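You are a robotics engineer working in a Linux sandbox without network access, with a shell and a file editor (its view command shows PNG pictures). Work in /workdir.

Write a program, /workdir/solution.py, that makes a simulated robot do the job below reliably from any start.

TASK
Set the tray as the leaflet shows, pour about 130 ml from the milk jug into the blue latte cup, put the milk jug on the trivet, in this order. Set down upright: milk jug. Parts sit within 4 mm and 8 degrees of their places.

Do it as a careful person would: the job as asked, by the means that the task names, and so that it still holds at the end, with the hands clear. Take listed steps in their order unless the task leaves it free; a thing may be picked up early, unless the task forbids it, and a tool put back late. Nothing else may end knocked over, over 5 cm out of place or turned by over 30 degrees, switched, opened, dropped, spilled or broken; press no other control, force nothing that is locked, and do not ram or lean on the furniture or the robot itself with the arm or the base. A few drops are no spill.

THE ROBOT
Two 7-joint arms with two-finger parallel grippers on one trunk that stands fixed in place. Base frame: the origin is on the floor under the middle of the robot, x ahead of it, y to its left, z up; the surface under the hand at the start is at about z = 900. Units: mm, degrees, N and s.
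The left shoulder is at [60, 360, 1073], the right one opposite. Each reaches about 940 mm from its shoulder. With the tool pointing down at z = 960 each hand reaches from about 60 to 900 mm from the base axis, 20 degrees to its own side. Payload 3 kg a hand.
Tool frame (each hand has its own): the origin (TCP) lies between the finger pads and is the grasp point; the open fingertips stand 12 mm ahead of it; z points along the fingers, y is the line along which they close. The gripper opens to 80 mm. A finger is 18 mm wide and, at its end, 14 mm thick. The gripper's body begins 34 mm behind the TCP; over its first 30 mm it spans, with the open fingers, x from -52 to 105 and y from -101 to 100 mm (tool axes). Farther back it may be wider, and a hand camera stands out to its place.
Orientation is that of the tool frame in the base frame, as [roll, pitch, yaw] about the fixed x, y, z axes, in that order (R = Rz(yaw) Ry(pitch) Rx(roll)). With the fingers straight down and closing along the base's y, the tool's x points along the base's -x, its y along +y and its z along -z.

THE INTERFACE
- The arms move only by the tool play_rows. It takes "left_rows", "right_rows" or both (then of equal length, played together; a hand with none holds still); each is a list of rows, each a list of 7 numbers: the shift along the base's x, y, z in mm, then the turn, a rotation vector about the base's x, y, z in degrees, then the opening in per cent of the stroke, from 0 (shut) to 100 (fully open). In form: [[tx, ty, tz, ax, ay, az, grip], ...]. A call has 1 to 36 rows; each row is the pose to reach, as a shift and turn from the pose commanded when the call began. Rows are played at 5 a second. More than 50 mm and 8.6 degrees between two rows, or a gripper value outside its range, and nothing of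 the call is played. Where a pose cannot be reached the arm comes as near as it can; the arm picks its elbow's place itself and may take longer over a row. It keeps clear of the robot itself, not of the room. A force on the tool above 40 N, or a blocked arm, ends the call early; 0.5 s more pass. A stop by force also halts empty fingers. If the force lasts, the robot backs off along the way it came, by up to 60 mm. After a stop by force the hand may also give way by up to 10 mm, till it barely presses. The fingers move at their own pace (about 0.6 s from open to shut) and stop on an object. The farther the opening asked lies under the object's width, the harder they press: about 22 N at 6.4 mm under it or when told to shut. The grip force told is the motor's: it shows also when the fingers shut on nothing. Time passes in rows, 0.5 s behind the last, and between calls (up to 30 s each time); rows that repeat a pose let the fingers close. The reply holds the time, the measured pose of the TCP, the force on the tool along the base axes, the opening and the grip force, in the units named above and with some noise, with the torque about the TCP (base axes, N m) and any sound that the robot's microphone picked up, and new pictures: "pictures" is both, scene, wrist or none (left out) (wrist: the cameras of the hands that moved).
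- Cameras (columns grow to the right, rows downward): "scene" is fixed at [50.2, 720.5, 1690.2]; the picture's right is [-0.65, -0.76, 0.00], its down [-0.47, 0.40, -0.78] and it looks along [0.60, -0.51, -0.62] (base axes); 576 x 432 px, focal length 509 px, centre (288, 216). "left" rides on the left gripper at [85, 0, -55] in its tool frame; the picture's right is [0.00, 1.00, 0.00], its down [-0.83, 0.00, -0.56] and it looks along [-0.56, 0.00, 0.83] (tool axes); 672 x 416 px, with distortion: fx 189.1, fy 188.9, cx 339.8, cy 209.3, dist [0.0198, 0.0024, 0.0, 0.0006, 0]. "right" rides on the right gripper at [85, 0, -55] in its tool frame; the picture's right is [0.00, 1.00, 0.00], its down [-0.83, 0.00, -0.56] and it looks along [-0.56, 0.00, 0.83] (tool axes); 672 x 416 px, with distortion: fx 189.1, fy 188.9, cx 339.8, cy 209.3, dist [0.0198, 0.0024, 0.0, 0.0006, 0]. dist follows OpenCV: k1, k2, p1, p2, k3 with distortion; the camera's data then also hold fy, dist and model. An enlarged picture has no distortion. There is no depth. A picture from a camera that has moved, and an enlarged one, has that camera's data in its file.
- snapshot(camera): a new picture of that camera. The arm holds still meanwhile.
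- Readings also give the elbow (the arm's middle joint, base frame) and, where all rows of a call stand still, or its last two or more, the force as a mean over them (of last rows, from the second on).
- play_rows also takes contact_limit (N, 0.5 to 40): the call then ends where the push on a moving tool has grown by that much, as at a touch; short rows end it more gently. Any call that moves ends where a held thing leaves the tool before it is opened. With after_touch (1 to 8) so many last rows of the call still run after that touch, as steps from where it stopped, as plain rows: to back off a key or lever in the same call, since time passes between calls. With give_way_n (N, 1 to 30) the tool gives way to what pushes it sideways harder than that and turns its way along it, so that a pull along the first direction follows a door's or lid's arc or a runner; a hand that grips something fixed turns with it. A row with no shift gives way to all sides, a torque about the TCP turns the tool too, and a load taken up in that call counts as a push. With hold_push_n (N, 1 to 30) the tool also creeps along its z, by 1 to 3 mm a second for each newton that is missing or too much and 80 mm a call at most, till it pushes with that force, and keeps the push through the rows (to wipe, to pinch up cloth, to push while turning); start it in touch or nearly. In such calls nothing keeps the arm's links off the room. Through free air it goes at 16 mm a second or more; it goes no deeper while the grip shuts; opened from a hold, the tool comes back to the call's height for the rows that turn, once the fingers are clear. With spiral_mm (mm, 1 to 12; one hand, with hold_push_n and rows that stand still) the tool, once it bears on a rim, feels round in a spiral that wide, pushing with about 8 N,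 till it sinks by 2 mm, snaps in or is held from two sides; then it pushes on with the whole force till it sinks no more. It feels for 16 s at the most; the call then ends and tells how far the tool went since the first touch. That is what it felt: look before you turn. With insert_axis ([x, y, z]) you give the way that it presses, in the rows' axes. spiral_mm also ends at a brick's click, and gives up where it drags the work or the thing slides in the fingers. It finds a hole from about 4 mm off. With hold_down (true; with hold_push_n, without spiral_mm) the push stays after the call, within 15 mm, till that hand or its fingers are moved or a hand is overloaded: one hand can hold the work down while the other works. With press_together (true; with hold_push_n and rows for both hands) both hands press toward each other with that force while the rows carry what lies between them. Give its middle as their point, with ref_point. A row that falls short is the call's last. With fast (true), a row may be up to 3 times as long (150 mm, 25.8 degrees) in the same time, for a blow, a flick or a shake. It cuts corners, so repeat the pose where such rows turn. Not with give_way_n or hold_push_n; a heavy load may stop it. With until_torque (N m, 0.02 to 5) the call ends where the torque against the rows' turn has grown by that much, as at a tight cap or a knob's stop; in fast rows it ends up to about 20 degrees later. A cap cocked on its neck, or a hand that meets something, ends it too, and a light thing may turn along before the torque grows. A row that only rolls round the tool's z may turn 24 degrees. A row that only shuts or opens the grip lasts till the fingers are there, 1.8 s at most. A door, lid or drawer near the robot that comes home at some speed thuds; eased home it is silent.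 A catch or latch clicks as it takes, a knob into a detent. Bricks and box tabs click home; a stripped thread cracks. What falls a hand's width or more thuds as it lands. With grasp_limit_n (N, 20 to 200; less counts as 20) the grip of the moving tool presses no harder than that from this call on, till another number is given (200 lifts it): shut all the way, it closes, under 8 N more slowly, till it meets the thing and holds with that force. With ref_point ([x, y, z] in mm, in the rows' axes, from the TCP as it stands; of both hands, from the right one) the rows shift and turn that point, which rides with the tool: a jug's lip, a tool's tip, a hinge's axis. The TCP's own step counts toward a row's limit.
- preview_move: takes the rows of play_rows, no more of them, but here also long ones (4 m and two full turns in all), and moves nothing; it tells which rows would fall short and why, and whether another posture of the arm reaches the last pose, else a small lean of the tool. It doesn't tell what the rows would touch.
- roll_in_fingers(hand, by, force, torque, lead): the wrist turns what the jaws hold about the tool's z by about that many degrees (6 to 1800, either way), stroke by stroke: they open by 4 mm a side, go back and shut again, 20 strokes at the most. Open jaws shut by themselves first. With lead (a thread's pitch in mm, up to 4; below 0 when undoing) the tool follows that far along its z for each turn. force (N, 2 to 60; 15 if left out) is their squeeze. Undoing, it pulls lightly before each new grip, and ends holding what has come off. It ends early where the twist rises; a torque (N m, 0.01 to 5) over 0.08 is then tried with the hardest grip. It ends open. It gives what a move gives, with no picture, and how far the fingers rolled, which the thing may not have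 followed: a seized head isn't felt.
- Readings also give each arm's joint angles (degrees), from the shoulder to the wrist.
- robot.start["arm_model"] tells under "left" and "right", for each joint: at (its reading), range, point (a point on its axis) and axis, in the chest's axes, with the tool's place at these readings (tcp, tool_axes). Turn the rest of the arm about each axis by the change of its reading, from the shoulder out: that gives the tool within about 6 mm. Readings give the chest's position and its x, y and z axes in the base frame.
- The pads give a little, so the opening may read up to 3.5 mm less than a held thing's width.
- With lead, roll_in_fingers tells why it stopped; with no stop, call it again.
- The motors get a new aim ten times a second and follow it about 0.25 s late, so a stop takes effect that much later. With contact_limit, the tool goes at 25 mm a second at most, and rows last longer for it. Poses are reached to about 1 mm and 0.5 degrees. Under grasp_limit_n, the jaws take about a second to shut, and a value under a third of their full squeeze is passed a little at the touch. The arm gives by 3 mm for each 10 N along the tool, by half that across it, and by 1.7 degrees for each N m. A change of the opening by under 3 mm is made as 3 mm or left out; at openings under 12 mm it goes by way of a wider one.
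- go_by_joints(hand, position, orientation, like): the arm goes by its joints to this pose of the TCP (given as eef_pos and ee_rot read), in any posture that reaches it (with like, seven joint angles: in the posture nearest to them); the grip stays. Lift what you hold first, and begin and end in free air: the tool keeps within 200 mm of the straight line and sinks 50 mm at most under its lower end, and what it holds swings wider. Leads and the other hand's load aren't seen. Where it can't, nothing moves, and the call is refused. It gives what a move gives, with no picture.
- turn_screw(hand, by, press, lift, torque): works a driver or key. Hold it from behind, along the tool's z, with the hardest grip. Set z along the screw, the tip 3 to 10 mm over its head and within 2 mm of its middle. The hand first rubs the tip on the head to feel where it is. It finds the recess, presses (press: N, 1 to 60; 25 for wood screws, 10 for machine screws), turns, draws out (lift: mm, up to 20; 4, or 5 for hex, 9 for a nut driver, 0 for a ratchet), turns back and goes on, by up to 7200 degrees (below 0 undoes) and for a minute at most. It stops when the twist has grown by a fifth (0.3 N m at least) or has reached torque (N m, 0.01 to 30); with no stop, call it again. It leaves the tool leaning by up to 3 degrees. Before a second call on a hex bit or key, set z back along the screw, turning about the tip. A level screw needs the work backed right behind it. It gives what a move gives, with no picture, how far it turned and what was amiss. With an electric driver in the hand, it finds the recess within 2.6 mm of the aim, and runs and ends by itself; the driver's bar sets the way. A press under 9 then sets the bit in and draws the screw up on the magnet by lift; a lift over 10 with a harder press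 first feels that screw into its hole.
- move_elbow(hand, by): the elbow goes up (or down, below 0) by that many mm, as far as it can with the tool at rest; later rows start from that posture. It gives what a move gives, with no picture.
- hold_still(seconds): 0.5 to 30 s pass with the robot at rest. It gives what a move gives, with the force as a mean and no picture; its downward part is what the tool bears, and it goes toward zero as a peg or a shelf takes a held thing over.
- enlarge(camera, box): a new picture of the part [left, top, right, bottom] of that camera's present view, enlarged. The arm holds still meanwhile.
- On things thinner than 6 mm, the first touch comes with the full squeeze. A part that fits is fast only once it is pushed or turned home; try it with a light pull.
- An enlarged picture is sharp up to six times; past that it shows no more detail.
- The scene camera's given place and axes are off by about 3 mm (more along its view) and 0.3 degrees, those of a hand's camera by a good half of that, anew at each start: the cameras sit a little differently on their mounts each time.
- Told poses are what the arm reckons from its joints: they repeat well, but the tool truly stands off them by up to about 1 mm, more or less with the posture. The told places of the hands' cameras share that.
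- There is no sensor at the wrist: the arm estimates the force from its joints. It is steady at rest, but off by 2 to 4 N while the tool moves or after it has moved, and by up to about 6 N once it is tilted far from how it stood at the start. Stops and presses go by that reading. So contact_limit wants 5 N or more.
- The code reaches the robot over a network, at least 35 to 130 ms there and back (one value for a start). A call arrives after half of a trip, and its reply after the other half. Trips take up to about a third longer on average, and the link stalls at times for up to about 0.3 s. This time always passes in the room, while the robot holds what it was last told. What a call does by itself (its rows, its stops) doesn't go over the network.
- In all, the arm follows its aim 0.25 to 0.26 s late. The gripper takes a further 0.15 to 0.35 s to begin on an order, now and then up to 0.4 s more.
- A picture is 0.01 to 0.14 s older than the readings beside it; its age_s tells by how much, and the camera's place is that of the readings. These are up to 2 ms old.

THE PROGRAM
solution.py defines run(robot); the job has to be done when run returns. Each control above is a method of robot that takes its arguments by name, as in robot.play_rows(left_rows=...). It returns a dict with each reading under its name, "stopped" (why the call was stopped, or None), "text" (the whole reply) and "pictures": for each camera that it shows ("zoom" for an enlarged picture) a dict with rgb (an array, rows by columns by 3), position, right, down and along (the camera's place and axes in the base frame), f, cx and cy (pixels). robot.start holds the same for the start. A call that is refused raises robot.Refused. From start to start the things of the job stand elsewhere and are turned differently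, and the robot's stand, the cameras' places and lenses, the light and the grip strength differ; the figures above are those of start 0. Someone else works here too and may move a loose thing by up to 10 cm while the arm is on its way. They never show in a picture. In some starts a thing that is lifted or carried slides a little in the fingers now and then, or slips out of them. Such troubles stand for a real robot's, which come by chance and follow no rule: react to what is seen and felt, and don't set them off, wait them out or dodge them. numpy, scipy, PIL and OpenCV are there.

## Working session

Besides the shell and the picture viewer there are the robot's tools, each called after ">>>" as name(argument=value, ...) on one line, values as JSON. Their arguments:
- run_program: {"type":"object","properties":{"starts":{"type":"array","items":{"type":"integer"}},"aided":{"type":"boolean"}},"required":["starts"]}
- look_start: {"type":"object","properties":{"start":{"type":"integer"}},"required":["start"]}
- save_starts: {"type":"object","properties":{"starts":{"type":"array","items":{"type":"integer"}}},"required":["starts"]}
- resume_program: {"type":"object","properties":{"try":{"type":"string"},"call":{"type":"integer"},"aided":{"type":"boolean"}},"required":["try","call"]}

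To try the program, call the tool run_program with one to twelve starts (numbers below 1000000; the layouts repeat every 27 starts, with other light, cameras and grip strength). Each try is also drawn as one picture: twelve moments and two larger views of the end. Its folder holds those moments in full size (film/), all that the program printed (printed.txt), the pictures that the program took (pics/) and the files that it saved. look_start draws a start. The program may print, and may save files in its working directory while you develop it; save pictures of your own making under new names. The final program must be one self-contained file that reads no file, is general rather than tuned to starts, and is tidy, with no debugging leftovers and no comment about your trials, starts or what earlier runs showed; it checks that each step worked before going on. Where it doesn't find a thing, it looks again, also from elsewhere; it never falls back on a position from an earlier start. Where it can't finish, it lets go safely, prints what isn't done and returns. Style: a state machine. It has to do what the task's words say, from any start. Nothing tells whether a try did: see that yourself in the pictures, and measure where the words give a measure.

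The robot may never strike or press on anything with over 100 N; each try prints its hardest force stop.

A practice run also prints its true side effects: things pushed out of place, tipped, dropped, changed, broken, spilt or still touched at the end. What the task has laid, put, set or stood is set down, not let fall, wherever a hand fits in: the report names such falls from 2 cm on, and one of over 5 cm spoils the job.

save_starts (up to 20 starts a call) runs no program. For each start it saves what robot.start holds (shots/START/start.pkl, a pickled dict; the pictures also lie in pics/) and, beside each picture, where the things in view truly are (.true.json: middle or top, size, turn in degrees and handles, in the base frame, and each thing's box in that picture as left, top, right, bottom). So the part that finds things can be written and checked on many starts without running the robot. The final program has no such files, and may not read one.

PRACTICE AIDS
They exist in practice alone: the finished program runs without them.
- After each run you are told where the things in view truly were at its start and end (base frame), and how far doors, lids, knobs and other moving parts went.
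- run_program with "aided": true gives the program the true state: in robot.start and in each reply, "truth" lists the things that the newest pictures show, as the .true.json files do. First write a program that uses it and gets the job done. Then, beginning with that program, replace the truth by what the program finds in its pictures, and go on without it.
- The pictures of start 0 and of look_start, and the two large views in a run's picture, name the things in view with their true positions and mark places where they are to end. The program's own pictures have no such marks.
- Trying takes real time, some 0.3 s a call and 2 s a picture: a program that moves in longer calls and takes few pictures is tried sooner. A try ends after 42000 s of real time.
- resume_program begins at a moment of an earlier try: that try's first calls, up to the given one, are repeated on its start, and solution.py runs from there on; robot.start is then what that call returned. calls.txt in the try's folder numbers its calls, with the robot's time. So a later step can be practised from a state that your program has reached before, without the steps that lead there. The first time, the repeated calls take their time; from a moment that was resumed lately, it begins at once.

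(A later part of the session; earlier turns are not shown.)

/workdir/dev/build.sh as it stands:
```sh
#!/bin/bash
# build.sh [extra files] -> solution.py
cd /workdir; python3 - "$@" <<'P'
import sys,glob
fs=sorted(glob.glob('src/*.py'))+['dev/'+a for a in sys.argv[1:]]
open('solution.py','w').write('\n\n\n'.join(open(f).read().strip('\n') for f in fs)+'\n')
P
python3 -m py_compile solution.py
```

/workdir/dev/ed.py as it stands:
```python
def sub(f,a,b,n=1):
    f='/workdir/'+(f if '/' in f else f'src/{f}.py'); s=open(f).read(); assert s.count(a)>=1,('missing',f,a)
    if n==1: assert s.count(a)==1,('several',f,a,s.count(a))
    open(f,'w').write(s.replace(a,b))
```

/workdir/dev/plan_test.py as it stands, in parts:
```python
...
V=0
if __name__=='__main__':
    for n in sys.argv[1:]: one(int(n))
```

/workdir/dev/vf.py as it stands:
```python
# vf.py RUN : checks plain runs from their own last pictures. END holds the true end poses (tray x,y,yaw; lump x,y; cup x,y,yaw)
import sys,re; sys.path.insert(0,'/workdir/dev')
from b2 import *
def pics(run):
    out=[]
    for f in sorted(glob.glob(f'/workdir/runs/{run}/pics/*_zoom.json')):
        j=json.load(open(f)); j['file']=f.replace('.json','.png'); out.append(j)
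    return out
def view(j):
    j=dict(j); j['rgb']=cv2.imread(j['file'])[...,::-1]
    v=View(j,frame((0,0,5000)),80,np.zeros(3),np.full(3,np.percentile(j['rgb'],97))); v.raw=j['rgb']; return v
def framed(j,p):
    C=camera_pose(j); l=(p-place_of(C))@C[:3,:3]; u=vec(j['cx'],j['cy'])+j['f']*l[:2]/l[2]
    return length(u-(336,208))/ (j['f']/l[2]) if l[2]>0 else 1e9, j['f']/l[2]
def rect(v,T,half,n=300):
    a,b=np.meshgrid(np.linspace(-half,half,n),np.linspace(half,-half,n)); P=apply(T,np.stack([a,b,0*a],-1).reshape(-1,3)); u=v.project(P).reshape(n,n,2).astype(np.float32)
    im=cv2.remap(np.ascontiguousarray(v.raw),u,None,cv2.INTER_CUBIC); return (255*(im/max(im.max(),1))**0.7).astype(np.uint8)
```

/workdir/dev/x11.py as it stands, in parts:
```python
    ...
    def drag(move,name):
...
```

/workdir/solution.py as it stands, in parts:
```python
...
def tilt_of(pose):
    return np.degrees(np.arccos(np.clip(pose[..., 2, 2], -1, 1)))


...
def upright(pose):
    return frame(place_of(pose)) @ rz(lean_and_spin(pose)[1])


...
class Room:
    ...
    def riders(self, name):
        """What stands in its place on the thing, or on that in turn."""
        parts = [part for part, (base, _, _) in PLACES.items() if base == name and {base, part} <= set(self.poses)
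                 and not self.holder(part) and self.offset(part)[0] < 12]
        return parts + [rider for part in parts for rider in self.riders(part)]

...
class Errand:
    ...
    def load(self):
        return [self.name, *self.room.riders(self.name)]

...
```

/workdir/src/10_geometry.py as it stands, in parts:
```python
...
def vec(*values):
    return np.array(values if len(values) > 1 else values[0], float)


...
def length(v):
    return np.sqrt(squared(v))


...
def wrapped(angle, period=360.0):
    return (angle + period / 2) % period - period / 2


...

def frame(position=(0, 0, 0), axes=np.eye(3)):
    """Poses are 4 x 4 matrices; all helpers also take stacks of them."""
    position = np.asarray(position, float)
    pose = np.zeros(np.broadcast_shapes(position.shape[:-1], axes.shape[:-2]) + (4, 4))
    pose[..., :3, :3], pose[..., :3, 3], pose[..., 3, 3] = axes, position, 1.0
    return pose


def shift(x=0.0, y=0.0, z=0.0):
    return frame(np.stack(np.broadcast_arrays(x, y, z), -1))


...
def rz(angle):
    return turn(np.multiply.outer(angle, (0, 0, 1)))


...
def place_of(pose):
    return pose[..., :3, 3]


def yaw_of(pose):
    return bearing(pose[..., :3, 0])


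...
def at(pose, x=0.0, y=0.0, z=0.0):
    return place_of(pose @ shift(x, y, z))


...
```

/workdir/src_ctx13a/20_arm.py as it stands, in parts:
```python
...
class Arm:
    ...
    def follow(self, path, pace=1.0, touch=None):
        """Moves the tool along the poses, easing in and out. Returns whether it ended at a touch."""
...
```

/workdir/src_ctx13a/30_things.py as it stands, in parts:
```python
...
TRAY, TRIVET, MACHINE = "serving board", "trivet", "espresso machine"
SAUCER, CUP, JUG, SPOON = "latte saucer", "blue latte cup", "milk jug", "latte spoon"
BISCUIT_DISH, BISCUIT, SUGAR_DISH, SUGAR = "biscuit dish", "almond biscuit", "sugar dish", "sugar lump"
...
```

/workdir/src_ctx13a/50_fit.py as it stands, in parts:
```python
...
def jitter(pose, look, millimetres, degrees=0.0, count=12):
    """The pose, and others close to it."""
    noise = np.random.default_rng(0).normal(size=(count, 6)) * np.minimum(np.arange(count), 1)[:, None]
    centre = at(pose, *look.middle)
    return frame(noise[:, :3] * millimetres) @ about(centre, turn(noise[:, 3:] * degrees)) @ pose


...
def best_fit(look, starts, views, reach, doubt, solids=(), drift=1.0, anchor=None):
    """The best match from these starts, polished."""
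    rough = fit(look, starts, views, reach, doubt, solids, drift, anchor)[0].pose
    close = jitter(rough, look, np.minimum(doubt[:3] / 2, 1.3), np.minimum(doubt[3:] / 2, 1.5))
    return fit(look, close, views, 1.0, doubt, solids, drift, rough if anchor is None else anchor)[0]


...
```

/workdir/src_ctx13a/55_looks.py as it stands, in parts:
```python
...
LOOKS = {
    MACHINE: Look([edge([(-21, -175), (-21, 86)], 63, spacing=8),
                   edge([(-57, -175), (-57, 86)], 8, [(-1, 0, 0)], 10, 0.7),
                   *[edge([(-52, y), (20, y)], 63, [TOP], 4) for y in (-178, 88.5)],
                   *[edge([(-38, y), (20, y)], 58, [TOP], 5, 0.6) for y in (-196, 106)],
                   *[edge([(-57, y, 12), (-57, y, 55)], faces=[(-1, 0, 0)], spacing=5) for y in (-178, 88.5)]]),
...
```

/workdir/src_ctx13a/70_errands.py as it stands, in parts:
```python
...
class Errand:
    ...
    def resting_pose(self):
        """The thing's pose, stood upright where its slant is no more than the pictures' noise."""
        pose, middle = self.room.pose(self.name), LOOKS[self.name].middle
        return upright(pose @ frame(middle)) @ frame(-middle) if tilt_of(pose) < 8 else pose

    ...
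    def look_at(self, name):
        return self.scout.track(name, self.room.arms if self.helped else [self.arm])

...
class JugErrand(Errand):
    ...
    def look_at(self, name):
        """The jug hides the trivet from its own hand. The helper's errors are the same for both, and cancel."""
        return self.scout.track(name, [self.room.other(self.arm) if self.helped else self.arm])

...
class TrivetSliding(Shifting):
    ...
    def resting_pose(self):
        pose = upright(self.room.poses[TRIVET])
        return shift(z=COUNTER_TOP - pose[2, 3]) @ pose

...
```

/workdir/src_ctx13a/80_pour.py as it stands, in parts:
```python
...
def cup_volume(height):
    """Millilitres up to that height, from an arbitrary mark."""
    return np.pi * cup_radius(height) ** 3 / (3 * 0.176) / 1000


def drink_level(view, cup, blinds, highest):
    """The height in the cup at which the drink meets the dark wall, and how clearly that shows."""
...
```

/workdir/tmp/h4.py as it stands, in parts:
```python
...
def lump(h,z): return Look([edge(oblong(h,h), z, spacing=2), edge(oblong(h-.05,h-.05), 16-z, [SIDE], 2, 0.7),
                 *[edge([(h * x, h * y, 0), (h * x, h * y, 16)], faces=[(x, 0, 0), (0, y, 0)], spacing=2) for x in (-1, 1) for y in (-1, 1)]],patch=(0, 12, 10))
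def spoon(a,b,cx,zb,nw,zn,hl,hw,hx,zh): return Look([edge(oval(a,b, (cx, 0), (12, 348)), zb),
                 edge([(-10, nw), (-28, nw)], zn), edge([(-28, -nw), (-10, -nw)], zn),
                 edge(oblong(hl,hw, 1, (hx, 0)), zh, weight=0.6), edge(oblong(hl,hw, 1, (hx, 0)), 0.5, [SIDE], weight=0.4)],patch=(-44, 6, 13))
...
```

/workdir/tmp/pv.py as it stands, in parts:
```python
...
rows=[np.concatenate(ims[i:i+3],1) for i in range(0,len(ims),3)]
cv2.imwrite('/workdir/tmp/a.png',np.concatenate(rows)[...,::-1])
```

```bash
cd /workdir && cat > tmp/e37.py <<'P'
# start: tray(x,y,yaw) saucer cup(x,y,yaw) green blue biscuit lump(x,y,yaw) spoon(x,y,yaw) jug(x,y,yaw) trivet(x,y) trivet0
END={
1000:[(551,275,-90),(552,354),(550,372,93),(584,227),(587,153),(584,227),(586,153,-92),(499,196,-90),(798,31,150),(808,24),(808,24)],
1001:[(445,214,-92),(449,292),(449,310,87),(477,165),(473,91),(477,165),(472,91,-49),(390,136,-92),(709,-24,168),(719,-27),(719,-27)],
1002:[(486,226,-91),(489,304),(490,321,89),(519,178),(517,103),(520,177),(517,103,180),(433,148,-93),(720,-28,149),(729,-33),(747,-74)],
1003:[(545,176,-89),(544,253),(546,271,90),(579,130),(581,55),(578,130),(582,55,91),(494,95,-89),(855,-48,151),(864,-53),(856,-96)],
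1004:[(601,262,-90),(601,338),(600,358,91),(635,214),(635,140),(635,214),(634,139,90),(549,185,-91),(899,13,150),(908,8),(908,8)],
1005:[(605,110,-90),(605,188),(605,205,90),(639,62),(638,-12),(638,61),(638,-12,-180),(553,31,-90),(882,-127,150),(893,-134),(893,-134)],
1006:[(593,64,-89),(592,143),(592,161,91),(628,18),(629,-57),(629,17),(630,-57,177),(542,-17,-91),(825,-154,151),(835,-161),(847,-198)],
1007:[(605,210,-90),(605,289),(606,306,91),(639,162),(640,88),(640,161),(639,88,0),(553,128,-90),(873,-18,151),(882,-22),(882,-22)],
1008:[(539,61,-87),(535,139),(535,155,92),(574,14),(578,-60),(575,13),(578,-60,-87),(490,-21,-87),(841,-181,153),(849,-185),(836,-227)],
1009:[(594,177,-89),(594,255),(594,272,91),(629,130),(629,56),(630,130),(631,56,-179),(541,97,-92),(834,-61,151),(844,-67),(855,-115)],
}
RUN='037'
P
cat >> dev/vf.py <<'P'
def verify(RUN,END):
    tiles=[]
    for s,(tr,sa,cu,gr,bl,bi,lu,sp,ju,tv,tv0) in END.items():
        T=shift(tr[0],tr[1],900)@rz(tr[2]); e=lambda p,x,y: length(vec(p[:2])-at(T,x,y)[:2])
        cup=shift(cu[0],cu[1],918.5)@rz(cu[2])@shift(-17.5); jug=shift(ju[0],ju[1])@rz(ju[2])@shift(-11.3)
        J=pics(f'{RUN}_start{s}'); L=[j for j in J if framed(j,vec(lu[0],lu[1],927))[0]<8][-2:]
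        V=[view(j) for j in L]; G=shift(lu[0],lu[1],919)@rz(tr[2])
        m=best_fit(LOOKS[SUGAR],G@rz(np.arange(0,90,10)),V,2.5,vec(6,6,2,1,1,30))
        C=[j for j in J if framed(j,at(cup,17,0,33))[0]<22 and j['position'][2]>1200]; lv=[]
        for j in C:
            v=view(j); P=best_fit(LOOKS[CUP],jitter(cup,LOOKS[CUP],1.5,0.1),[v],2.5,vec(6,6,0.3,0.3,0.3,3),drift=0)
            h,c=drink_level(v,P.pose,(),62)
            if P.share>0.45 and c>0.08: lv.append(h)
        print(s,'saucer %.1f cup %.1f/%d green %.1f blue %.1f biscuit %.1f lump %.1f/%d (seen %.0f) spoon %.1f/%d jug %.1f trivet moved %.0f'%(e(sa,-78,0),e(place_of(cup),-78,0),wrapped(cu[2]-tr[2]-180),e(gr,48,34),e(bl,122,34),e(bi,48,34),e(lu,122,34),wrapped(lu[2]-tr[2],90),wrapped(yaw_of(m.pose)-tr[2],90),e(sp,80,-52),wrapped(sp[2]-tr[2]),length(place_of(jug)[:2]-tv),length(vec(tv)-tv0)),
              'levels',np.round(lv[:3],1),np.round(lv[-3:],1),'ml %.0f'%(cup_volume(np.median(lv[-3:]))-cup_volume(np.median(lv[:4]))),flush=True)
        t=np.hstack([rect(v,G@shift(z=16),30,120) for v in V]); cv2.putText(t,str(s),(2,12),0,0.4,(255,255,0)); tiles.append(t)
    tiles+=[0*tiles[0]]*(-len(tiles)%4)
    cv2.imwrite('/workdir/tmp/a.png',np.vstack([np.hstack(tiles[i:i+4]) for i in range(0,len(tiles),4)])[...,::-1])
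if __name__=='__main__':
    g={}; exec(open(sys.argv[1]).read(),g); verify(g['RUN'],g['END'])
P
export OMP_NUM_THREADS=1 OPENBLAS_NUM_THREADS=1; python3 dev/vf.py tmp/e37.py
```

```text
1000 saucer 1.4 cup 1.5/3 green 1.0 blue 2.0 biscuit 1.0 lump 1.0/-2 (seen -1) spoon 1.0/0 jug 1.4 trivet moved 0 levels [21.8 21.7 21.7] [46.9 47.1 46.4] ml 134
1001 saucer 1.3 cup 0.7/-1 green 0.3 blue 1.7 biscuit 0.3 lump 2.7/43 (seen -0) spoon 0.3/0 jug 1.2 trivet moved 0 levels [21.8 21.9 21.7] [46.4 46.3 45.6] ml 130
1002 saucer 1.6 cup 2.4/0 green 0.6 blue 1.0 biscuit 0.9 lump 1.0/1 (seen 1) spoon 1.1/-2 jug 1.1 trivet moved 45 levels [21.8 21.5 21.5] [46.5 46.5 45.7] ml 133
1003 saucer 1.1 cup 2.4/-1 green 1.6 blue 0.4 biscuit 2.3 lump 1.0/0 (seen 1) spoon 0.4/0 jug 1.0 trivet moved 44 levels [21.9 21.5 21.6] [46.  46.1 45.4] ml 129
1004 saucer 2.0 cup 0.9/1 green 0.0 blue 0.0 biscuit 0.0 lump 1.4/0 (seen 2) spoon 3.0/-1 jug 1.0 trivet moved 0 levels [22.1 21.8 21.9] [46.6 46.7 46.1] ml 132
1005 saucer 0.0 cup 0.5/0 green 0.0 blue 1.0 biscuit 1.4 lump 1.0/0 (seen 1) spoon 1.0/0 jug 1.8 trivet moved 0 levels [21.7 21.8 21.8] [46.8 47.2 46.3] ml 133
1006 saucer 1.1 cup 1.7/0 green 1.4 blue 0.4 biscuit 1.2 lump 1.0/-4 (seen -3) spoon 0.4/-2 jug 1.5 trivet moved 39 levels [22.  22.2 21.7] [47.4 47.5 46.3] ml 136
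1007 saucer 1.0 cup 1.4/1 green 0.0 blue 1.0 biscuit 1.4 lump 0.0/0 (seen 1) spoon 2.0/0 jug 1.7 trivet moved 0 levels [21.7 21.7 21.7] [47.6 47.7 46.8] ml 138
1008 saucer 0.1 cup 1.5/-1 green 1.7 blue 1.6 biscuit 1.9 lump 1.6/0 (seen 0) spoon 1.4/0 jug 2.4 trivet moved 44 levels [21.8 21.9 21.8] [47.2 47.2 46.6] ml 135
1009 saucer 1.4 cup 1.7/0 green 0.4 blue 1.2 biscuit 1.2 lump 1.0/0 (seen 1) spoon 2.6/-3 jug 0.5 trivet moved 49 levels [22.1 22.  22. ] [46.7 46.6 45.6] ml 131
```

View /workdir/tmp/a.png

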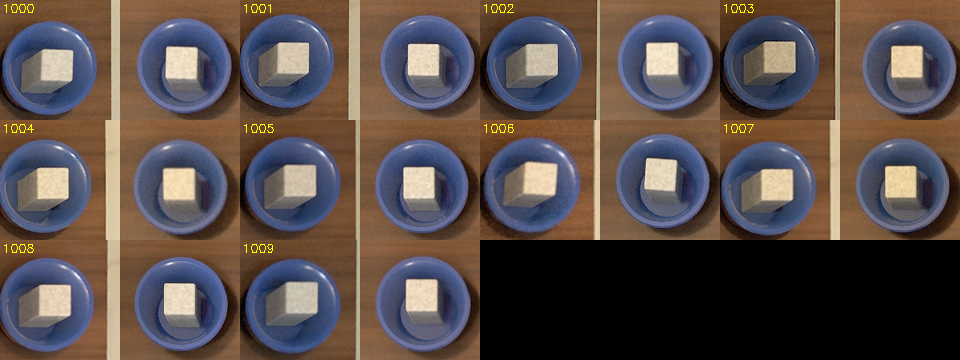

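```bash
cd /workdir; cp solution.py tmp/solution_037.py; python3 - <<'P'
import json,glob
for s in range(27):
    for f in glob.glob(f'shots/{s}/**/*.true.json',recursive=True):
        T=json.load(open(f)); T=T['things'] if isinstance(T,dict) else T
        l=[t for t in T if t['name']=='sugar lump']
        if l:
            if l[0].get('tilt',0)>3: print(s,l[0]['centre'],l[0]['yaw'],l[0].get('tilt'))
            break
P
```

```text
2 [347.0, -308.0, 908.0] -138.0 90
8 [752.0, -312.0, 912.0] -31.0 27
17 [511.0, -158.0, 908.0] -153.0 90
18 [607.0, -323.0, 908.0] 15.0 90
19 [603.0, -413.0, 912.0] -146.0 29
25 [507.0, -322.0, 908.0] 180.0 90
26 [496.0, -62.0, 908.0] 64.0 90
```

View /workdir/runs/037_start1009/film.png

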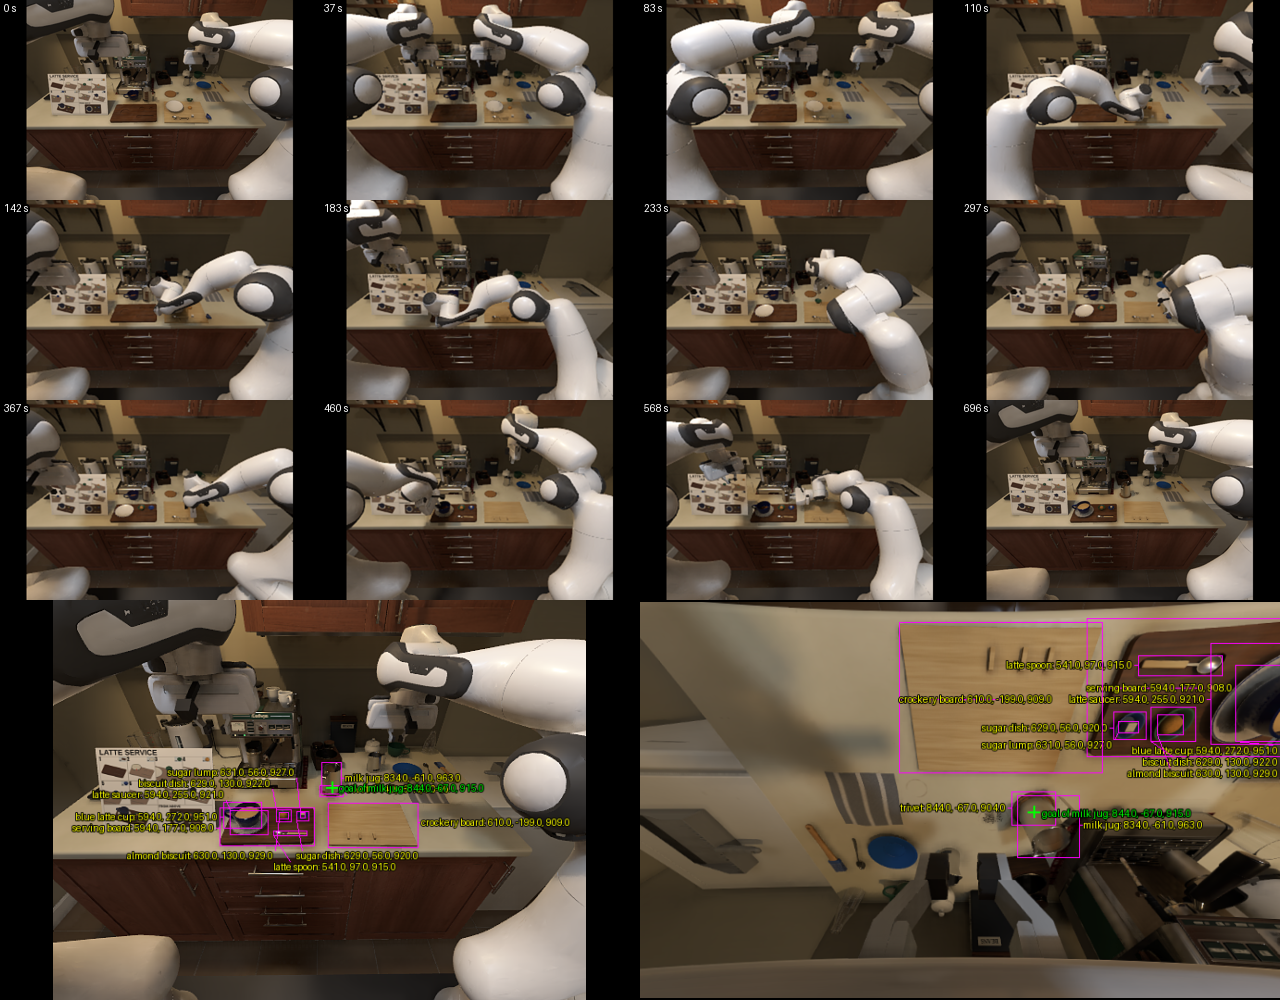

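```bash
cd /workdir && export OMP_NUM_THREADS=1 OPENBLAS_NUM_THREADS=1; cat > tmp/c2.py <<'P'
import sys; sys.path.insert(0,'/workdir/dev')
from vf import *
exec(open('tmp/e37.py').read())
tiles=[]
for s in (1002,1003,1006,1008,1009):
    tv,tv0=END[s][-2:]; J=pics(f'037_start{s}'); out=[]; row=[]
    for j in J:
        for p in (tv0,tv):
            if framed(j,vec(*p,904))[0]<14:
                v=view(j); B=shift(*p,900); m=best_fit(LOOKS[TRIVET],jitter(B,LOOKS[TRIVET],vec(5,5,.1),0.1,20),[v],3.5,vec(12,12,0.5,0.5,0.5,3),drift=0)
                if m.share>0.45:
                    out.append(j['file'][-12:-9]+str((place_of(m.pose)[:2]-tv0).round()))
                    if j['position'][2]>1250: row.append(rect(v,shift(*tv0,902),110,220))
                break
    print(s,*out); tiles.append(np.hstack([row[0],row[2],row[3],row[4],row[5]]))
cv2.imwrite('tmp/a.png',np.vstack(tiles)[...,::-1])
P
python3 tmp/c2.py
```

```text
1002 057[5. 0.] 059[ 2. -1.] 272[4. 1.] 273[ 5. -1.] 274[3. 1.] 275[ 5. -1.] 279[ 4. -0.] 290[-15.  42.] 291[-13.  39.]
1003 061[2. 1.] 063[-2. -4.] 357[-1.  1.] 358[ 3. -0.] 359[0. 0.] 360[ 3. -1.] 364[-0.  3.] 366[-1.  2.] 374[ 9. 43.] 375[12. 43.]
1006 061[-0. -1.] 062[ 3. -1.] 306[-0. -1.] 307[-0.  1.] 308[-0. -1.] 309[-0.  1.] 313[-0. -0.] 324[-12.  37.] 325[-11.  39.]
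1008 063[-2.  3.] 064[-1. -3.] 358[0. 1.] 359[ 1. -0.] 360[-0.  1.] 361[ 1. -0.] 366[ 1. -1.] 376[13. 44.] 377[14. 42.]
1009 069[-4. -0.] 070[3. 1.] 350[-4.  3.] 351[2. 1.] 352[-4.  2.] 353[2. 1.] 357[ 0. -1.] 360[-1. -1.] 368[-14.  48.] 369[-10.  49.]
```

View /workdir/tmp/a.png

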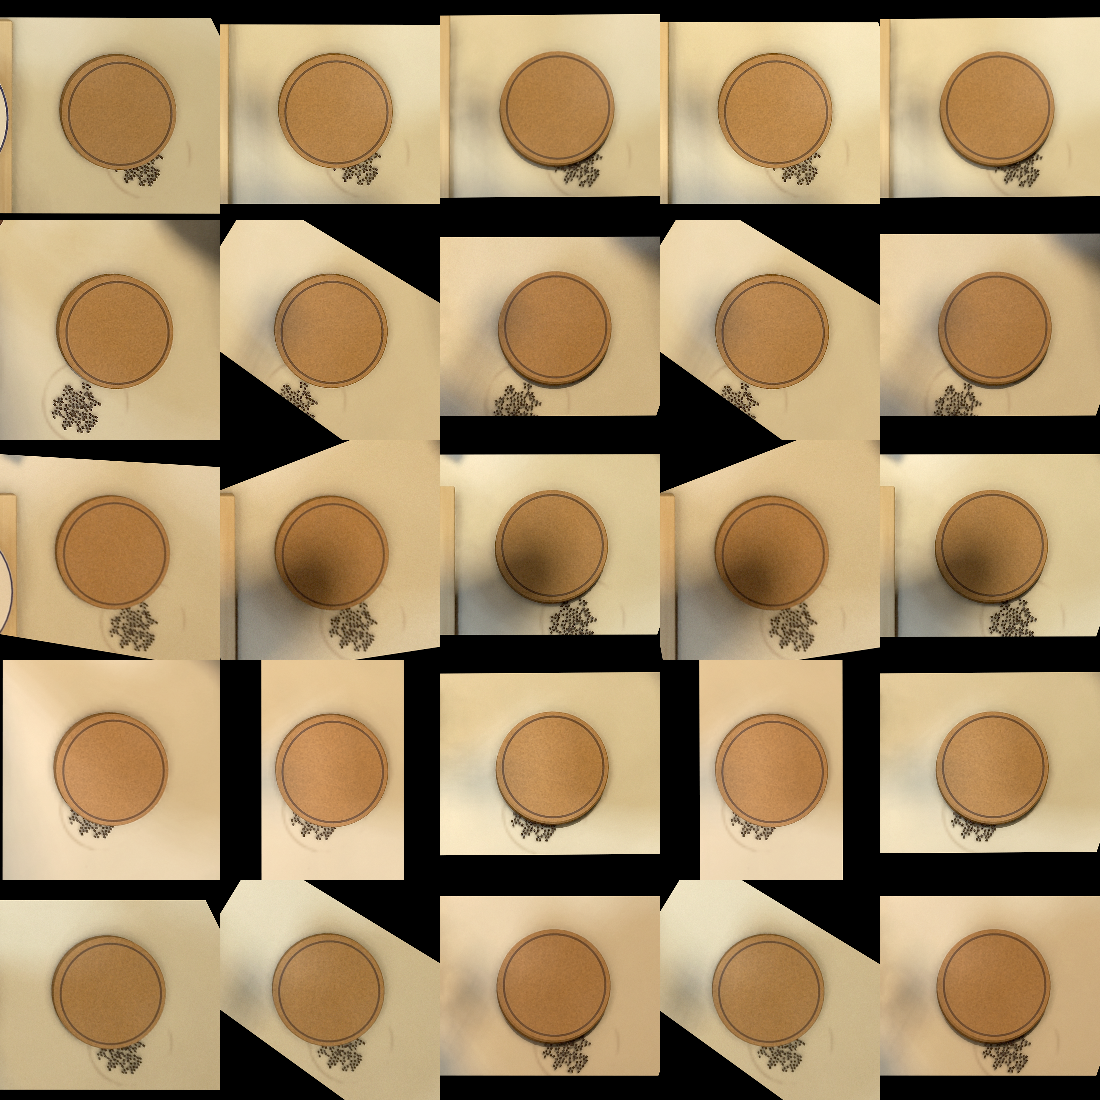

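```bash
cd /workdir/dev && python3 - <<'P'
from ed import sub
sub('70_errands','''    def carry(self):
        shifts = frame(np.outer((self.out, self.out - self.BACK), self.way))
        self.arm.follow(shifts @ self.arm.pose, 0.15)
        self.room.poses[TRIVET] = shifts[-1] @ self.resting_pose()
''','''    def drag(self, *distances):
        shifts = frame(np.outer(distances, self.way))
        self.arm.follow(shifts @ self.arm.pose, 0.15)
        self.room.poses[TRIVET] = shifts[-1] @ self.resting_pose()

    def carry(self):
        """The trivet is to stay near its old place, so a look tells whether it has to come back further."""
        goal = place_of(self.resting_pose()) + (self.out - self.BACK) * self.way
        self.drag(self.out, self.out - self.BACK)
        self.look_at(TRIVET)
        excess = (place_of(self.resting_pose()) - goal) @ self.way
        if excess > 1.5:
            self.drag(-excess)
''')
P
cd ..; cat dev/y3.py; cat dev/sm.sh; python3 - <<'P'
import json,glob,numpy as np
for s in range(27):
    A={}
    for f in glob.glob(f'shots/{s}/**/*.true.json',recursive=True):
        T=json.load(open(f)); T=T['things'] if isinstance(T,dict) else T
        A.update({t['name']:t for t in T})
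    m=np.array(A['power button']['centre'][:2]) if 'power button' in A else np.array(A['blue latte cup']['centre'][:2])+(126,40)
    if 'trivet' in A: print(s,round(79-np.linalg.norm(m+(-34,-447)-A['trivet']['centre'][:2])),end=' | ')
P
bash dev/build.sh y0.py y3.py
```

```text
# jug only: no tray, no pour
_sv=Service.survey
def survey(s):
    r=_sv(s); s.done|={n for n in PLACES if n!=JUG}; s.pourer.milk=130; return r
Service.survey=survey
_off=Room.offset
Room.offset=lambda s,n: np.zeros(4) if n==CUP else _off(s,n)
Room.riders=(lambda f: lambda s,n: [x for x in f(s,n) if x!=CUP])(Room.riders)
def inspect(s):
    if JUG in s.done:
        for i in range(2):
            s.scout.review([TRIVET,JUG]); ok=errand_for(JUG,s.scout).is_in_place(2.0)
            if not i: s.room.arms[0].link.call('hold_still',seconds=15)
        if not ok: s.done.discard(JUG)
    s.done.add(INSPECTION); return s.choose_step
Service.inspect=inspect
#!/bin/bash
# sm.sh RUN : short summary of each try
for d in /workdir/runs/$1_start*; do echo "== $(basename $d) $(tail -1 $d/dev.txt) | $(tail -1 $d/printed.txt)"
grep -E "SETBACK|BUG|TRUTH MOVED|crumbs \\[|Traceback" $d/dev.txt | cut -c1-150
grep placed $d/dev.txt | awk '{a[$4]=$0} END{for(k in a) print a[k]}' | sed -E 's/.*placed ([a-z]+) ([A-Za-z]+) .*TRUE (.*) yaw (.*) tilt (.*)/\1\3y\4 t\5/; s/ +/ /g; s/\[ /[/' | sort | tr '\n' ';'; echo
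grep " level " $d/dev.txt | tail -1 | cut -c1-100; done
0 -14 | 1 -19 | 2 -17 | 3 26 | 4 -7 | 5 -11 | 6 -13 | 7 1 | 8 -22 | 9 30 | 10 20 | 11 -5 | 12 40 | 13 25 | 14 0 | 15 -10 | 16 30 | 17 -22 | 18 14 | 19 10 | 20 21 | 21 24 | 22 30 | 23 2 | 24 -23 | 25 17 | 26 1 | 
```

```bash
cd /workdir && bash dev/build.sh && export OMP_NUM_THREADS=1 OPENBLAS_NUM_THREADS=1; cat > dev/ps.py <<'P'
# ps.py RUN first last [step]: sheet of the pictures of a plain run
import sys,glob,cv2,numpy as np
fs=[f for f in sorted(glob.glob(f'/workdir/runs/{sys.argv[1]}/pics/*_zoom.png')) if int(sys.argv[2])<=int(f.split('/')[-1].split('_')[0])<=int(sys.argv[3])][::int(sys.argv[4]) if len(sys.argv)>4 else 1]
T=[]
for f in fs:
    t=cv2.resize((255*(cv2.imread(f)/255)**0.7).astype(np.uint8),(210,130),interpolation=cv2.INTER_AREA); cv2.putText(t,f.split('/')[-1].split('_')[0],(2,12),0,0.45,(0,255,255)); T.append(t)
T+=[0*T[0]]*(-len(T)%6); cv2.imwrite('/workdir/tmp/a.png',np.vstack([np.hstack(T[i:i+6]) for i in range(0,len(T),6)])); print(len(fs))
P
python3 dev/ps.py 037_start1008 235 335
```

```text
33
```

View /workdir/tmp/a.png

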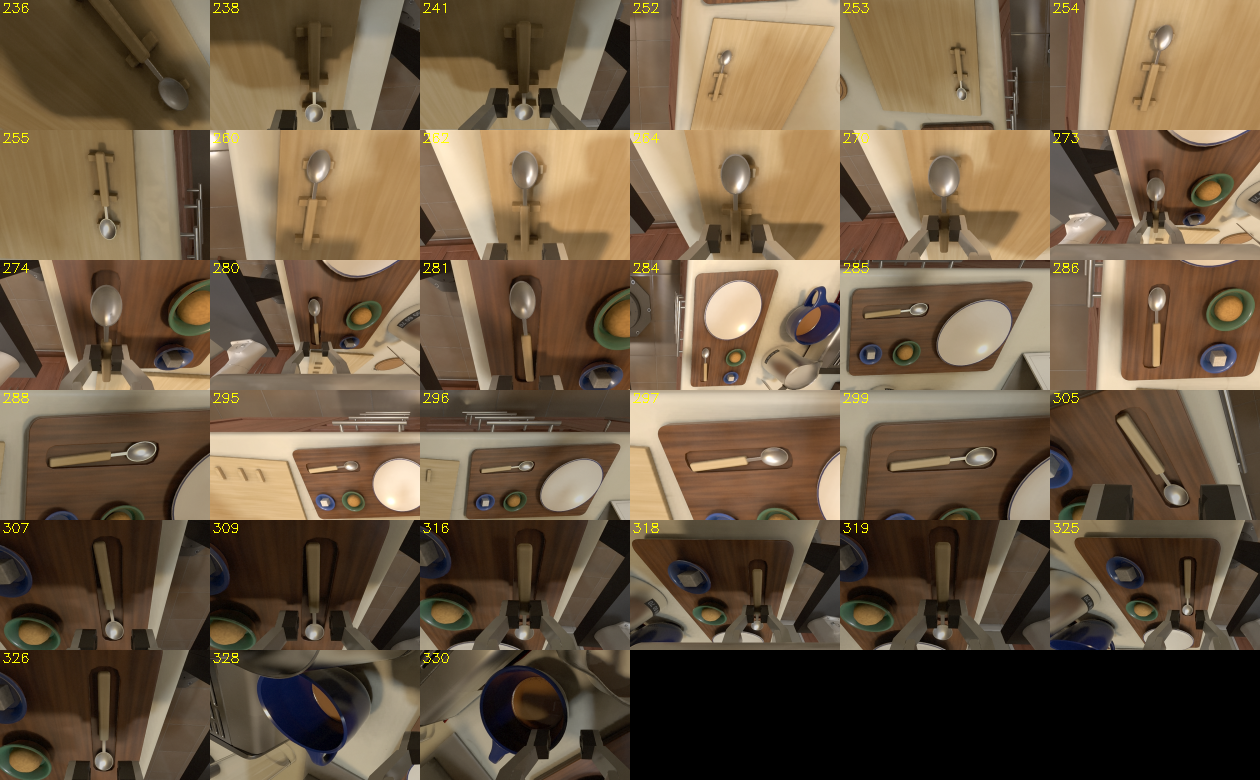

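```bash
cd /workdir/dev && python3 - <<'P'
from ed import sub
sub('70_errands','''        """The thing's pose, stood upright where its slant is no more than the pictures' noise."""
        pose, middle = self.room.pose(self.name), LOOKS[self.name].middle
        return upright(pose @ frame(middle)) @ frame(-middle) if tilt_of(pose) < 8 else pose
''','''        """The thing's pose without the pictures' noise: a slight slant, or lying deeper than its place's floor."""
        pose, middle = self.room.pose(self.name), LOOKS[self.name].middle
        if self.name in self.room.riders(self.base):
            pose = shift(z=max(self.room.goal(self.name)[2, 3] - pose[2, 3], 0)) @ pose
        return upright(pose @ frame(middle)) @ frame(-middle) if tilt_of(pose) < 8 else pose
''')
P
cd ..; bash dev/build.sh; awk 'length>120{print FILENAME": "FNR}' solution.py; export OMP_NUM_THREADS=1 OPENBLAS_NUM_THREADS=1; timeout 300 python3 dev/plan_test.py 3 12 | cut -c1-150 | uniq | paste -s -d' '
```

```text
3 Done, with 129 ml of milk.     r26 r27 r3 r30 l0 l0 r26 r0 r0 r88 hd -5.0 strain 0.2 calls 176 relax 9 t 305 cpu 18 12 Done, with 129 ml of milk.     r26 r0 r0 r0 l0 l0 l16 r42 l0 r88 hd -15.0 strain 0.3 calls 178 relax 8 t 320 cpu 16
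```

>>> run_program(starts=[1010,1011,1012,1013,1014,1015,1016,1017,1018,1019,1020,1021])

```text
start 1010: the program ran to its end; ended at 919 s after 454 calls; force stops 0; side effects: none; picture: runs/038_start1010/film.png
truly, at the start (base frame, mm): serving board middle [505.0, 110.0, 908.0], turned -90.0 degrees; latte saucer middle [593.0, -165.0, 920.0], turned -89.0 degrees; blue latte cup middle [676.0, 184.0, 932.0], turned 110.0 degrees; biscuit dish middle [646.0, -293.0, 921.0], turned -113.0 degrees; sugar dish middle [427.0, -400.0, 915.0], turned -40.0 degrees; almond biscuit middle [589.0, -406.0, 915.0], turned 78.0 degrees; sugar lump middle [514.0, -269.0, 918.0], turned 162.0 degrees; latte spoon middle [473.0, -198.0, 923.0], turned -89.0 degrees; milk jug middle [665.0, 36.0, 955.0], turned -118.0 degrees; trivet middle [794.0, -143.0, 904.0], turned 27.0 degrees; dose dial middle [793.0, 181.0, 1176.0], turned to 60.0 degrees (shut 0.0, open 60.0); power button middle [802.0, 224.0, 1192.0], slid to -0.0 (shut 0.0, open 2.0); grind button middle [796.0, 224.0, 1168.0], slid to -0.0 (shut 0.0, open 2.0); program button middle [799.0, 136.0, 1180.0], slid to -0.0 (shut 0.0, open 2.0); one-cup button middle [799.0, 105.0, 1180.0], slid to -0.0 (shut 0.0, open 2.0); two-cup button middle [799.0, 74.0, 1180.0], slid to -0.0 (shut 0.0, open 2.0)
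truly, at the end (base frame, mm): serving board middle [505.0, 111.0, 908.0], turned -90.0 degrees; latte saucer middle [505.0, 190.0, 921.0], turned -25.0 degrees; blue latte cup middle [506.0, 206.0, 951.0], turned 90.0 degrees; biscuit dish middle [539.0, 63.0, 922.0], turned -90.0 degrees; sugar dish middle [540.0, -11.0, 920.0], turned 80.0 degrees; almond biscuit middle [540.0, 63.0, 929.0], turned 141.0 degrees; sugar lump middle [538.0, -10.0, 927.0], turned -180.0 degrees; latte spoon middle [454.0, 31.0, 915.0], turned -90.0 degrees; milk jug middle [794.0, -102.0, 963.0], turned 150.0 degrees; trivet middle [803.0, -107.0, 904.0], turned 27.0 degrees; dose dial middle [793.0, 181.0, 1176.0], turned to 60.0 degrees (shut 0.0, open 60.0); power button middle [802.0, 224.0, 1192.0], slid to -0.0 (shut 0.0, open 2.0); grind button middle [796.0, 224.0, 1168.0], slid to -0.0 (shut 0.0, open 2.0); program button middle [799.0, 136.0, 1180.0], slid to -0.0 (shut 0.0, open 2.0); one-cup button middle [799.0, 105.0, 1180.0], slid to -0.0 (shut 0.0, open 2.0); two-cup button middle [799.0, 74.0, 1180.0], slid to -0.0 (shut 0.0, open 2.0)
truly, parts that move: dose dial turns from 0 (shut) to 60 (open) degrees: 60 at the start, 60 to 60 on the way, 60 at the end; power button slides from 0 (shut) to 2 (open) mm: -0 at the start, -0 to -0 on the way, -0 at the end; grind button slides from 0 (shut) to 2 (open) mm: -0 at the start, -0 to -0 on the way, -0 at the end; program button slides from 0 (shut) to 2 (open) mm: -0 at the start, -0 to -0 on the way, -0 at the end; one-cup button slides from 0 (shut) to 2 (open) mm: -0 at the start, -0 to -0 on the way, -0 at the end; two-cup button slides from 0 (shut) to 2 (open) mm: -0 at the start, -0 to -0 on the way, -0 at the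 end; steam wand turns from 0 (shut) to 45 (open) degrees: -0 at the start, -0 to -0 on the way, -0 at the end; steam dial turns from 0 (shut) to 60 (open) degrees: 0 at the start, 0 to 0 on the way, 0 at the end
latte saucer: the latte saucer is not where it was
latte saucer: the latte saucer leaves no room for that grasp
latte spoon: the latte spoon doesn't sit right
milk jug: only 122 ml are in the cup
Done, with 129 ml of milk.

start 1011: the program ran to its end; ended at 974 s after 462 calls; force stops 0; side effects: none; picture: runs/038_start1011/film.png
truly, at the start (base frame, mm): serving board middle [587.0, 218.0, 908.0], turned -92.0 degrees; latte saucer middle [668.0, -73.0, 920.0], turned -90.0 degrees; blue latte cup middle [776.0, 312.0, 932.0], turned 108.0 degrees; biscuit dish middle [722.0, -225.0, 921.0], turned 103.0 degrees; sugar dish middle [546.0, -231.0, 919.0], turned 12.0 degrees; almond biscuit middle [727.0, -296.0, 920.0], turned 114.0 degrees; sugar lump middle [511.0, -9.0, 918.0], turned 28.0 degrees; latte spoon middle [548.0, -105.0, 923.0], turned -90.0 degrees; milk jug middle [765.0, 137.0, 955.0], turned -118.0 degrees; trivet middle [846.0, -62.0, 904.0], turned -64.0 degrees; power button middle [902.0, 324.0, 1192.0], slid to -0.0 (shut 0.0, open 2.0); grind button middle [896.0, 324.0, 1168.0], slid to -0.0 (shut 0.0, open 2.0); dose dial middle [893.0, 281.0, 1176.0], turned to 60.0 degrees (shut 0.0, open 60.0); program button middle [899.0, 236.0, 1180.0], slid to -0.0 (shut 0.0, open 2.0); crockery board middle [630.0, -145.0, 909.0], turned -90.0 degrees; service leaflet middle [689.0, 636.0, 1033.0], turned -96.0 degrees
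truly, at the end (base frame, mm): serving board middle [587.0, 218.0, 908.0], turned -92.0 degrees; latte saucer middle [591.0, 296.0, 921.0], turned -40.0 degrees; blue latte cup middle [590.0, 313.0, 951.0], turned 91.0 degrees; biscuit dish middle [620.0, 170.0, 922.0], turned 157.0 degrees; sugar dish middle [617.0, 95.0, 920.0], turned 74.0 degrees; almond biscuit middle [619.0, 170.0, 929.0], turned -162.0 degrees; sugar lump middle [618.0, 96.0, 927.0], turned -92.0 degrees; latte spoon middle [533.0, 141.0, 915.0], turned -90.0 degrees; milk jug middle [817.0, -10.0, 963.0], turned 149.0 degrees; trivet middle [827.0, -17.0, 904.0], turned -61.0 degrees; power button middle [902.0, 324.0, 1192.0], slid to -0.0 (shut 0.0, open 2.0); grind button middle [896.0, 324.0, 1168.0], slid to -0.0 (shut 0.0, open 2.0); dose dial middle [893.0, 281.0, 1176.0], turned to 60.0 degrees (shut 0.0, open 60.0); program button middle [899.0, 236.0, 1180.0], slid to -0.0 (shut 0.0, open 2.0); crockery board middle [630.0, -145.0, 909.0], turned -90.0 degrees; service leaflet middle [689.0, 636.0, 1033.0], turned -96.0 degrees
truly, parts that move: power button slides from 0 (shut) to 2 (open) mm: -0 at the start, -0 to -0 on the way, -0 at the end; grind button slides from 0 (shut) to 2 (open) mm: -0 at the start, -0 to -0 on the way, -0 at the end; dose dial turns from 0 (shut) to 60 (open) degrees: 60 at the start, 60 to 60 on the way, 60 at the end; program button slides from 0 (shut) to 2 (open) mm: -0 at the start, -0 to -0 on the way, -0 at the end; one-cup button slides from 0 (shut) to 2 (open) mm: -0 at the start, -0 to -0 on the way, -0 at the end; two-cup button slides from 0 (shut) to 2 (open) mm: -0 at the start, -0 to -0 on the way, -0 at the end; steam wand turns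 from 0 (shut) to 45 (open) degrees: -0 at the start, -0 to -0 on the way, -0 at the end; top coffee cabinet drawer slides from 0 (shut) to 475 (open) mm: 0 at the start, 0 to 0 on the way, 0 at the end
latte saucer: the right arm was stopped: stopped in row 4 (right hand): the held thing left the tool; the commanded pose is now the measured one
sugar dish: the sugar dish is not where it was
sugar lump: the sugar lump doesn't sit right
Done, with 130 ml of milk.

start 1012: the program ran to its end; ended at 865 s after 405 calls; force stops 0; side effects: none; picture: runs/038_start1012/film.png
truly, at the start (base frame, mm): serving board middle [545.0, 198.0, 908.0], turned -88.0 degrees; latte saucer middle [713.0, -155.0, 917.0], turned -100.0 degrees; blue latte cup middle [726.0, 284.0, 932.0], turned 110.0 degrees; biscuit dish middle [689.0, -309.0, 918.0], turned -127.0 degrees; sugar dish middle [576.0, -231.0, 919.0], turned 12.0 degrees; almond biscuit middle [584.0, -294.0, 920.0], turned -172.0 degrees; sugar lump middle [544.0, -103.0, 918.0], turned -116.0 degrees; latte spoon middle [498.0, -105.0, 923.0], turned -90.0 degrees; milk jug middle [715.0, 136.0, 955.0], turned -118.0 degrees; trivet middle [845.0, -76.0, 904.0], turned -176.0 degrees; crockery board middle [580.0, -145.0, 909.0], turned -90.0 degrees; two-cup button middle [849.0, 174.0, 1180.0], slid to -0.0 (shut 0.0, open 2.0); one-cup button middle [849.0, 205.0, 1180.0], slid to -0.0 (shut 0.0, open 2.0); program button middle [849.0, 236.0, 1180.0], slid to -0.0 (shut 0.0, open 2.0); dose dial middle [843.0, 281.0, 1176.0], turned to 60.0 degrees (shut 0.0, open 60.0); steam dial middle [918.0, 124.0, 1185.0], turned to 0.0 degrees (shut 0.0, open 60.0)
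truly, at the end (base frame, mm): serving board middle [545.0, 198.0, 908.0], turned -88.0 degrees; latte saucer middle [544.0, 276.0, 921.0], turned -51.0 degrees; blue latte cup middle [543.0, 293.0, 951.0], turned 93.0 degrees; biscuit dish middle [582.0, 152.0, 922.0], turned -51.0 degrees; sugar dish middle [583.0, 77.0, 920.0], turned 18.0 degrees; almond biscuit middle [581.0, 152.0, 929.0], turned -79.0 degrees; sugar lump middle [582.0, 77.0, 927.0], turned -88.0 degrees; latte spoon middle [497.0, 115.0, 915.0], turned -86.0 degrees; milk jug middle [847.0, -27.0, 963.0], turned 152.0 degrees; trivet middle [856.0, -32.0, 904.0], turned -176.0 degrees; crockery board middle [584.0, -145.0, 909.0], turned -90.0 degrees; two-cup button middle [849.0, 174.0, 1180.0], slid to -0.0 (shut 0.0, open 2.0); one-cup button middle [849.0, 205.0, 1180.0], slid to -0.0 (shut 0.0, open 2.0); program button middle [849.0, 236.0, 1180.0], slid to -0.0 (shut 0.0, open 2.0); dose dial middle [843.0, 281.0, 1176.0], turned to 60.0 degrees (shut 0.0, open 60.0); steam dial middle [918.0, 124.0, 1185.0], turned to 0.0 degrees (shut 0.0, open 60.0)
truly, parts that move: two-cup button slides from 0 (shut) to 2 (open) mm: -0 at the start, -0 to -0 on the way, -0 at the end; one-cup button slides from 0 (shut) to 2 (open) mm: -0 at the start, -0 to -0 on the way, -0 at the end; program button slides from 0 (shut) to 2 (open) mm: -0 at the start, -0 to -0 on the way, -0 at the end; dose dial turns from 0 (shut) to 60 (open) degrees: 60 at the start, 60 to 60 on the way, 60 at the end; steam dial turns from 0 (shut) to 60 (open) degrees: 0 at the start, 0 to 0 on the way, 0 at the end; power button slides from 0 (shut) to 2 (open) mm: -0 at the start, -0 to -0 on the way, -0 at the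 end; grind button slides from 0 (shut) to 2 (open) mm: -0 at the start, -0 to -0 on the way, -0 at the end; steam wand turns from 0 (shut) to 45 (open) degrees: -0 at the start, -0 to -0 on the way, -0 at the end
latte saucer: the saucer has shifted in the fingers
Done, with 125 ml of milk.

start 1013: the program ran to its end; ended at 948 s after 435 calls; force stops 0; side effects: none; picture: runs/038_start1013/film.png
truly, at the start (base frame, mm): serving board middle [594.0, 280.0, 908.0], turned -88.0 degrees; latte saucer middle [673.0, -11.0, 920.0], turned -90.0 degrees; blue latte cup middle [776.0, 334.0, 932.0], turned 110.0 degrees; biscuit dish middle [735.0, -132.0, 921.0], turned 93.0 degrees; sugar dish middle [628.0, -245.0, 916.0], turned 53.0 degrees; almond biscuit middle [754.0, -234.0, 920.0], turned -132.0 degrees; sugar lump middle [575.0, -175.0, 918.0], turned -32.0 degrees; latte spoon middle [553.0, -43.0, 923.0], turned -90.0 degrees; milk jug middle [765.0, 186.0, 955.0], turned -118.0 degrees; trivet middle [888.0, 3.0, 904.0], turned 131.0 degrees; crockery board middle [635.0, -83.0, 909.0], turned -90.0 degrees
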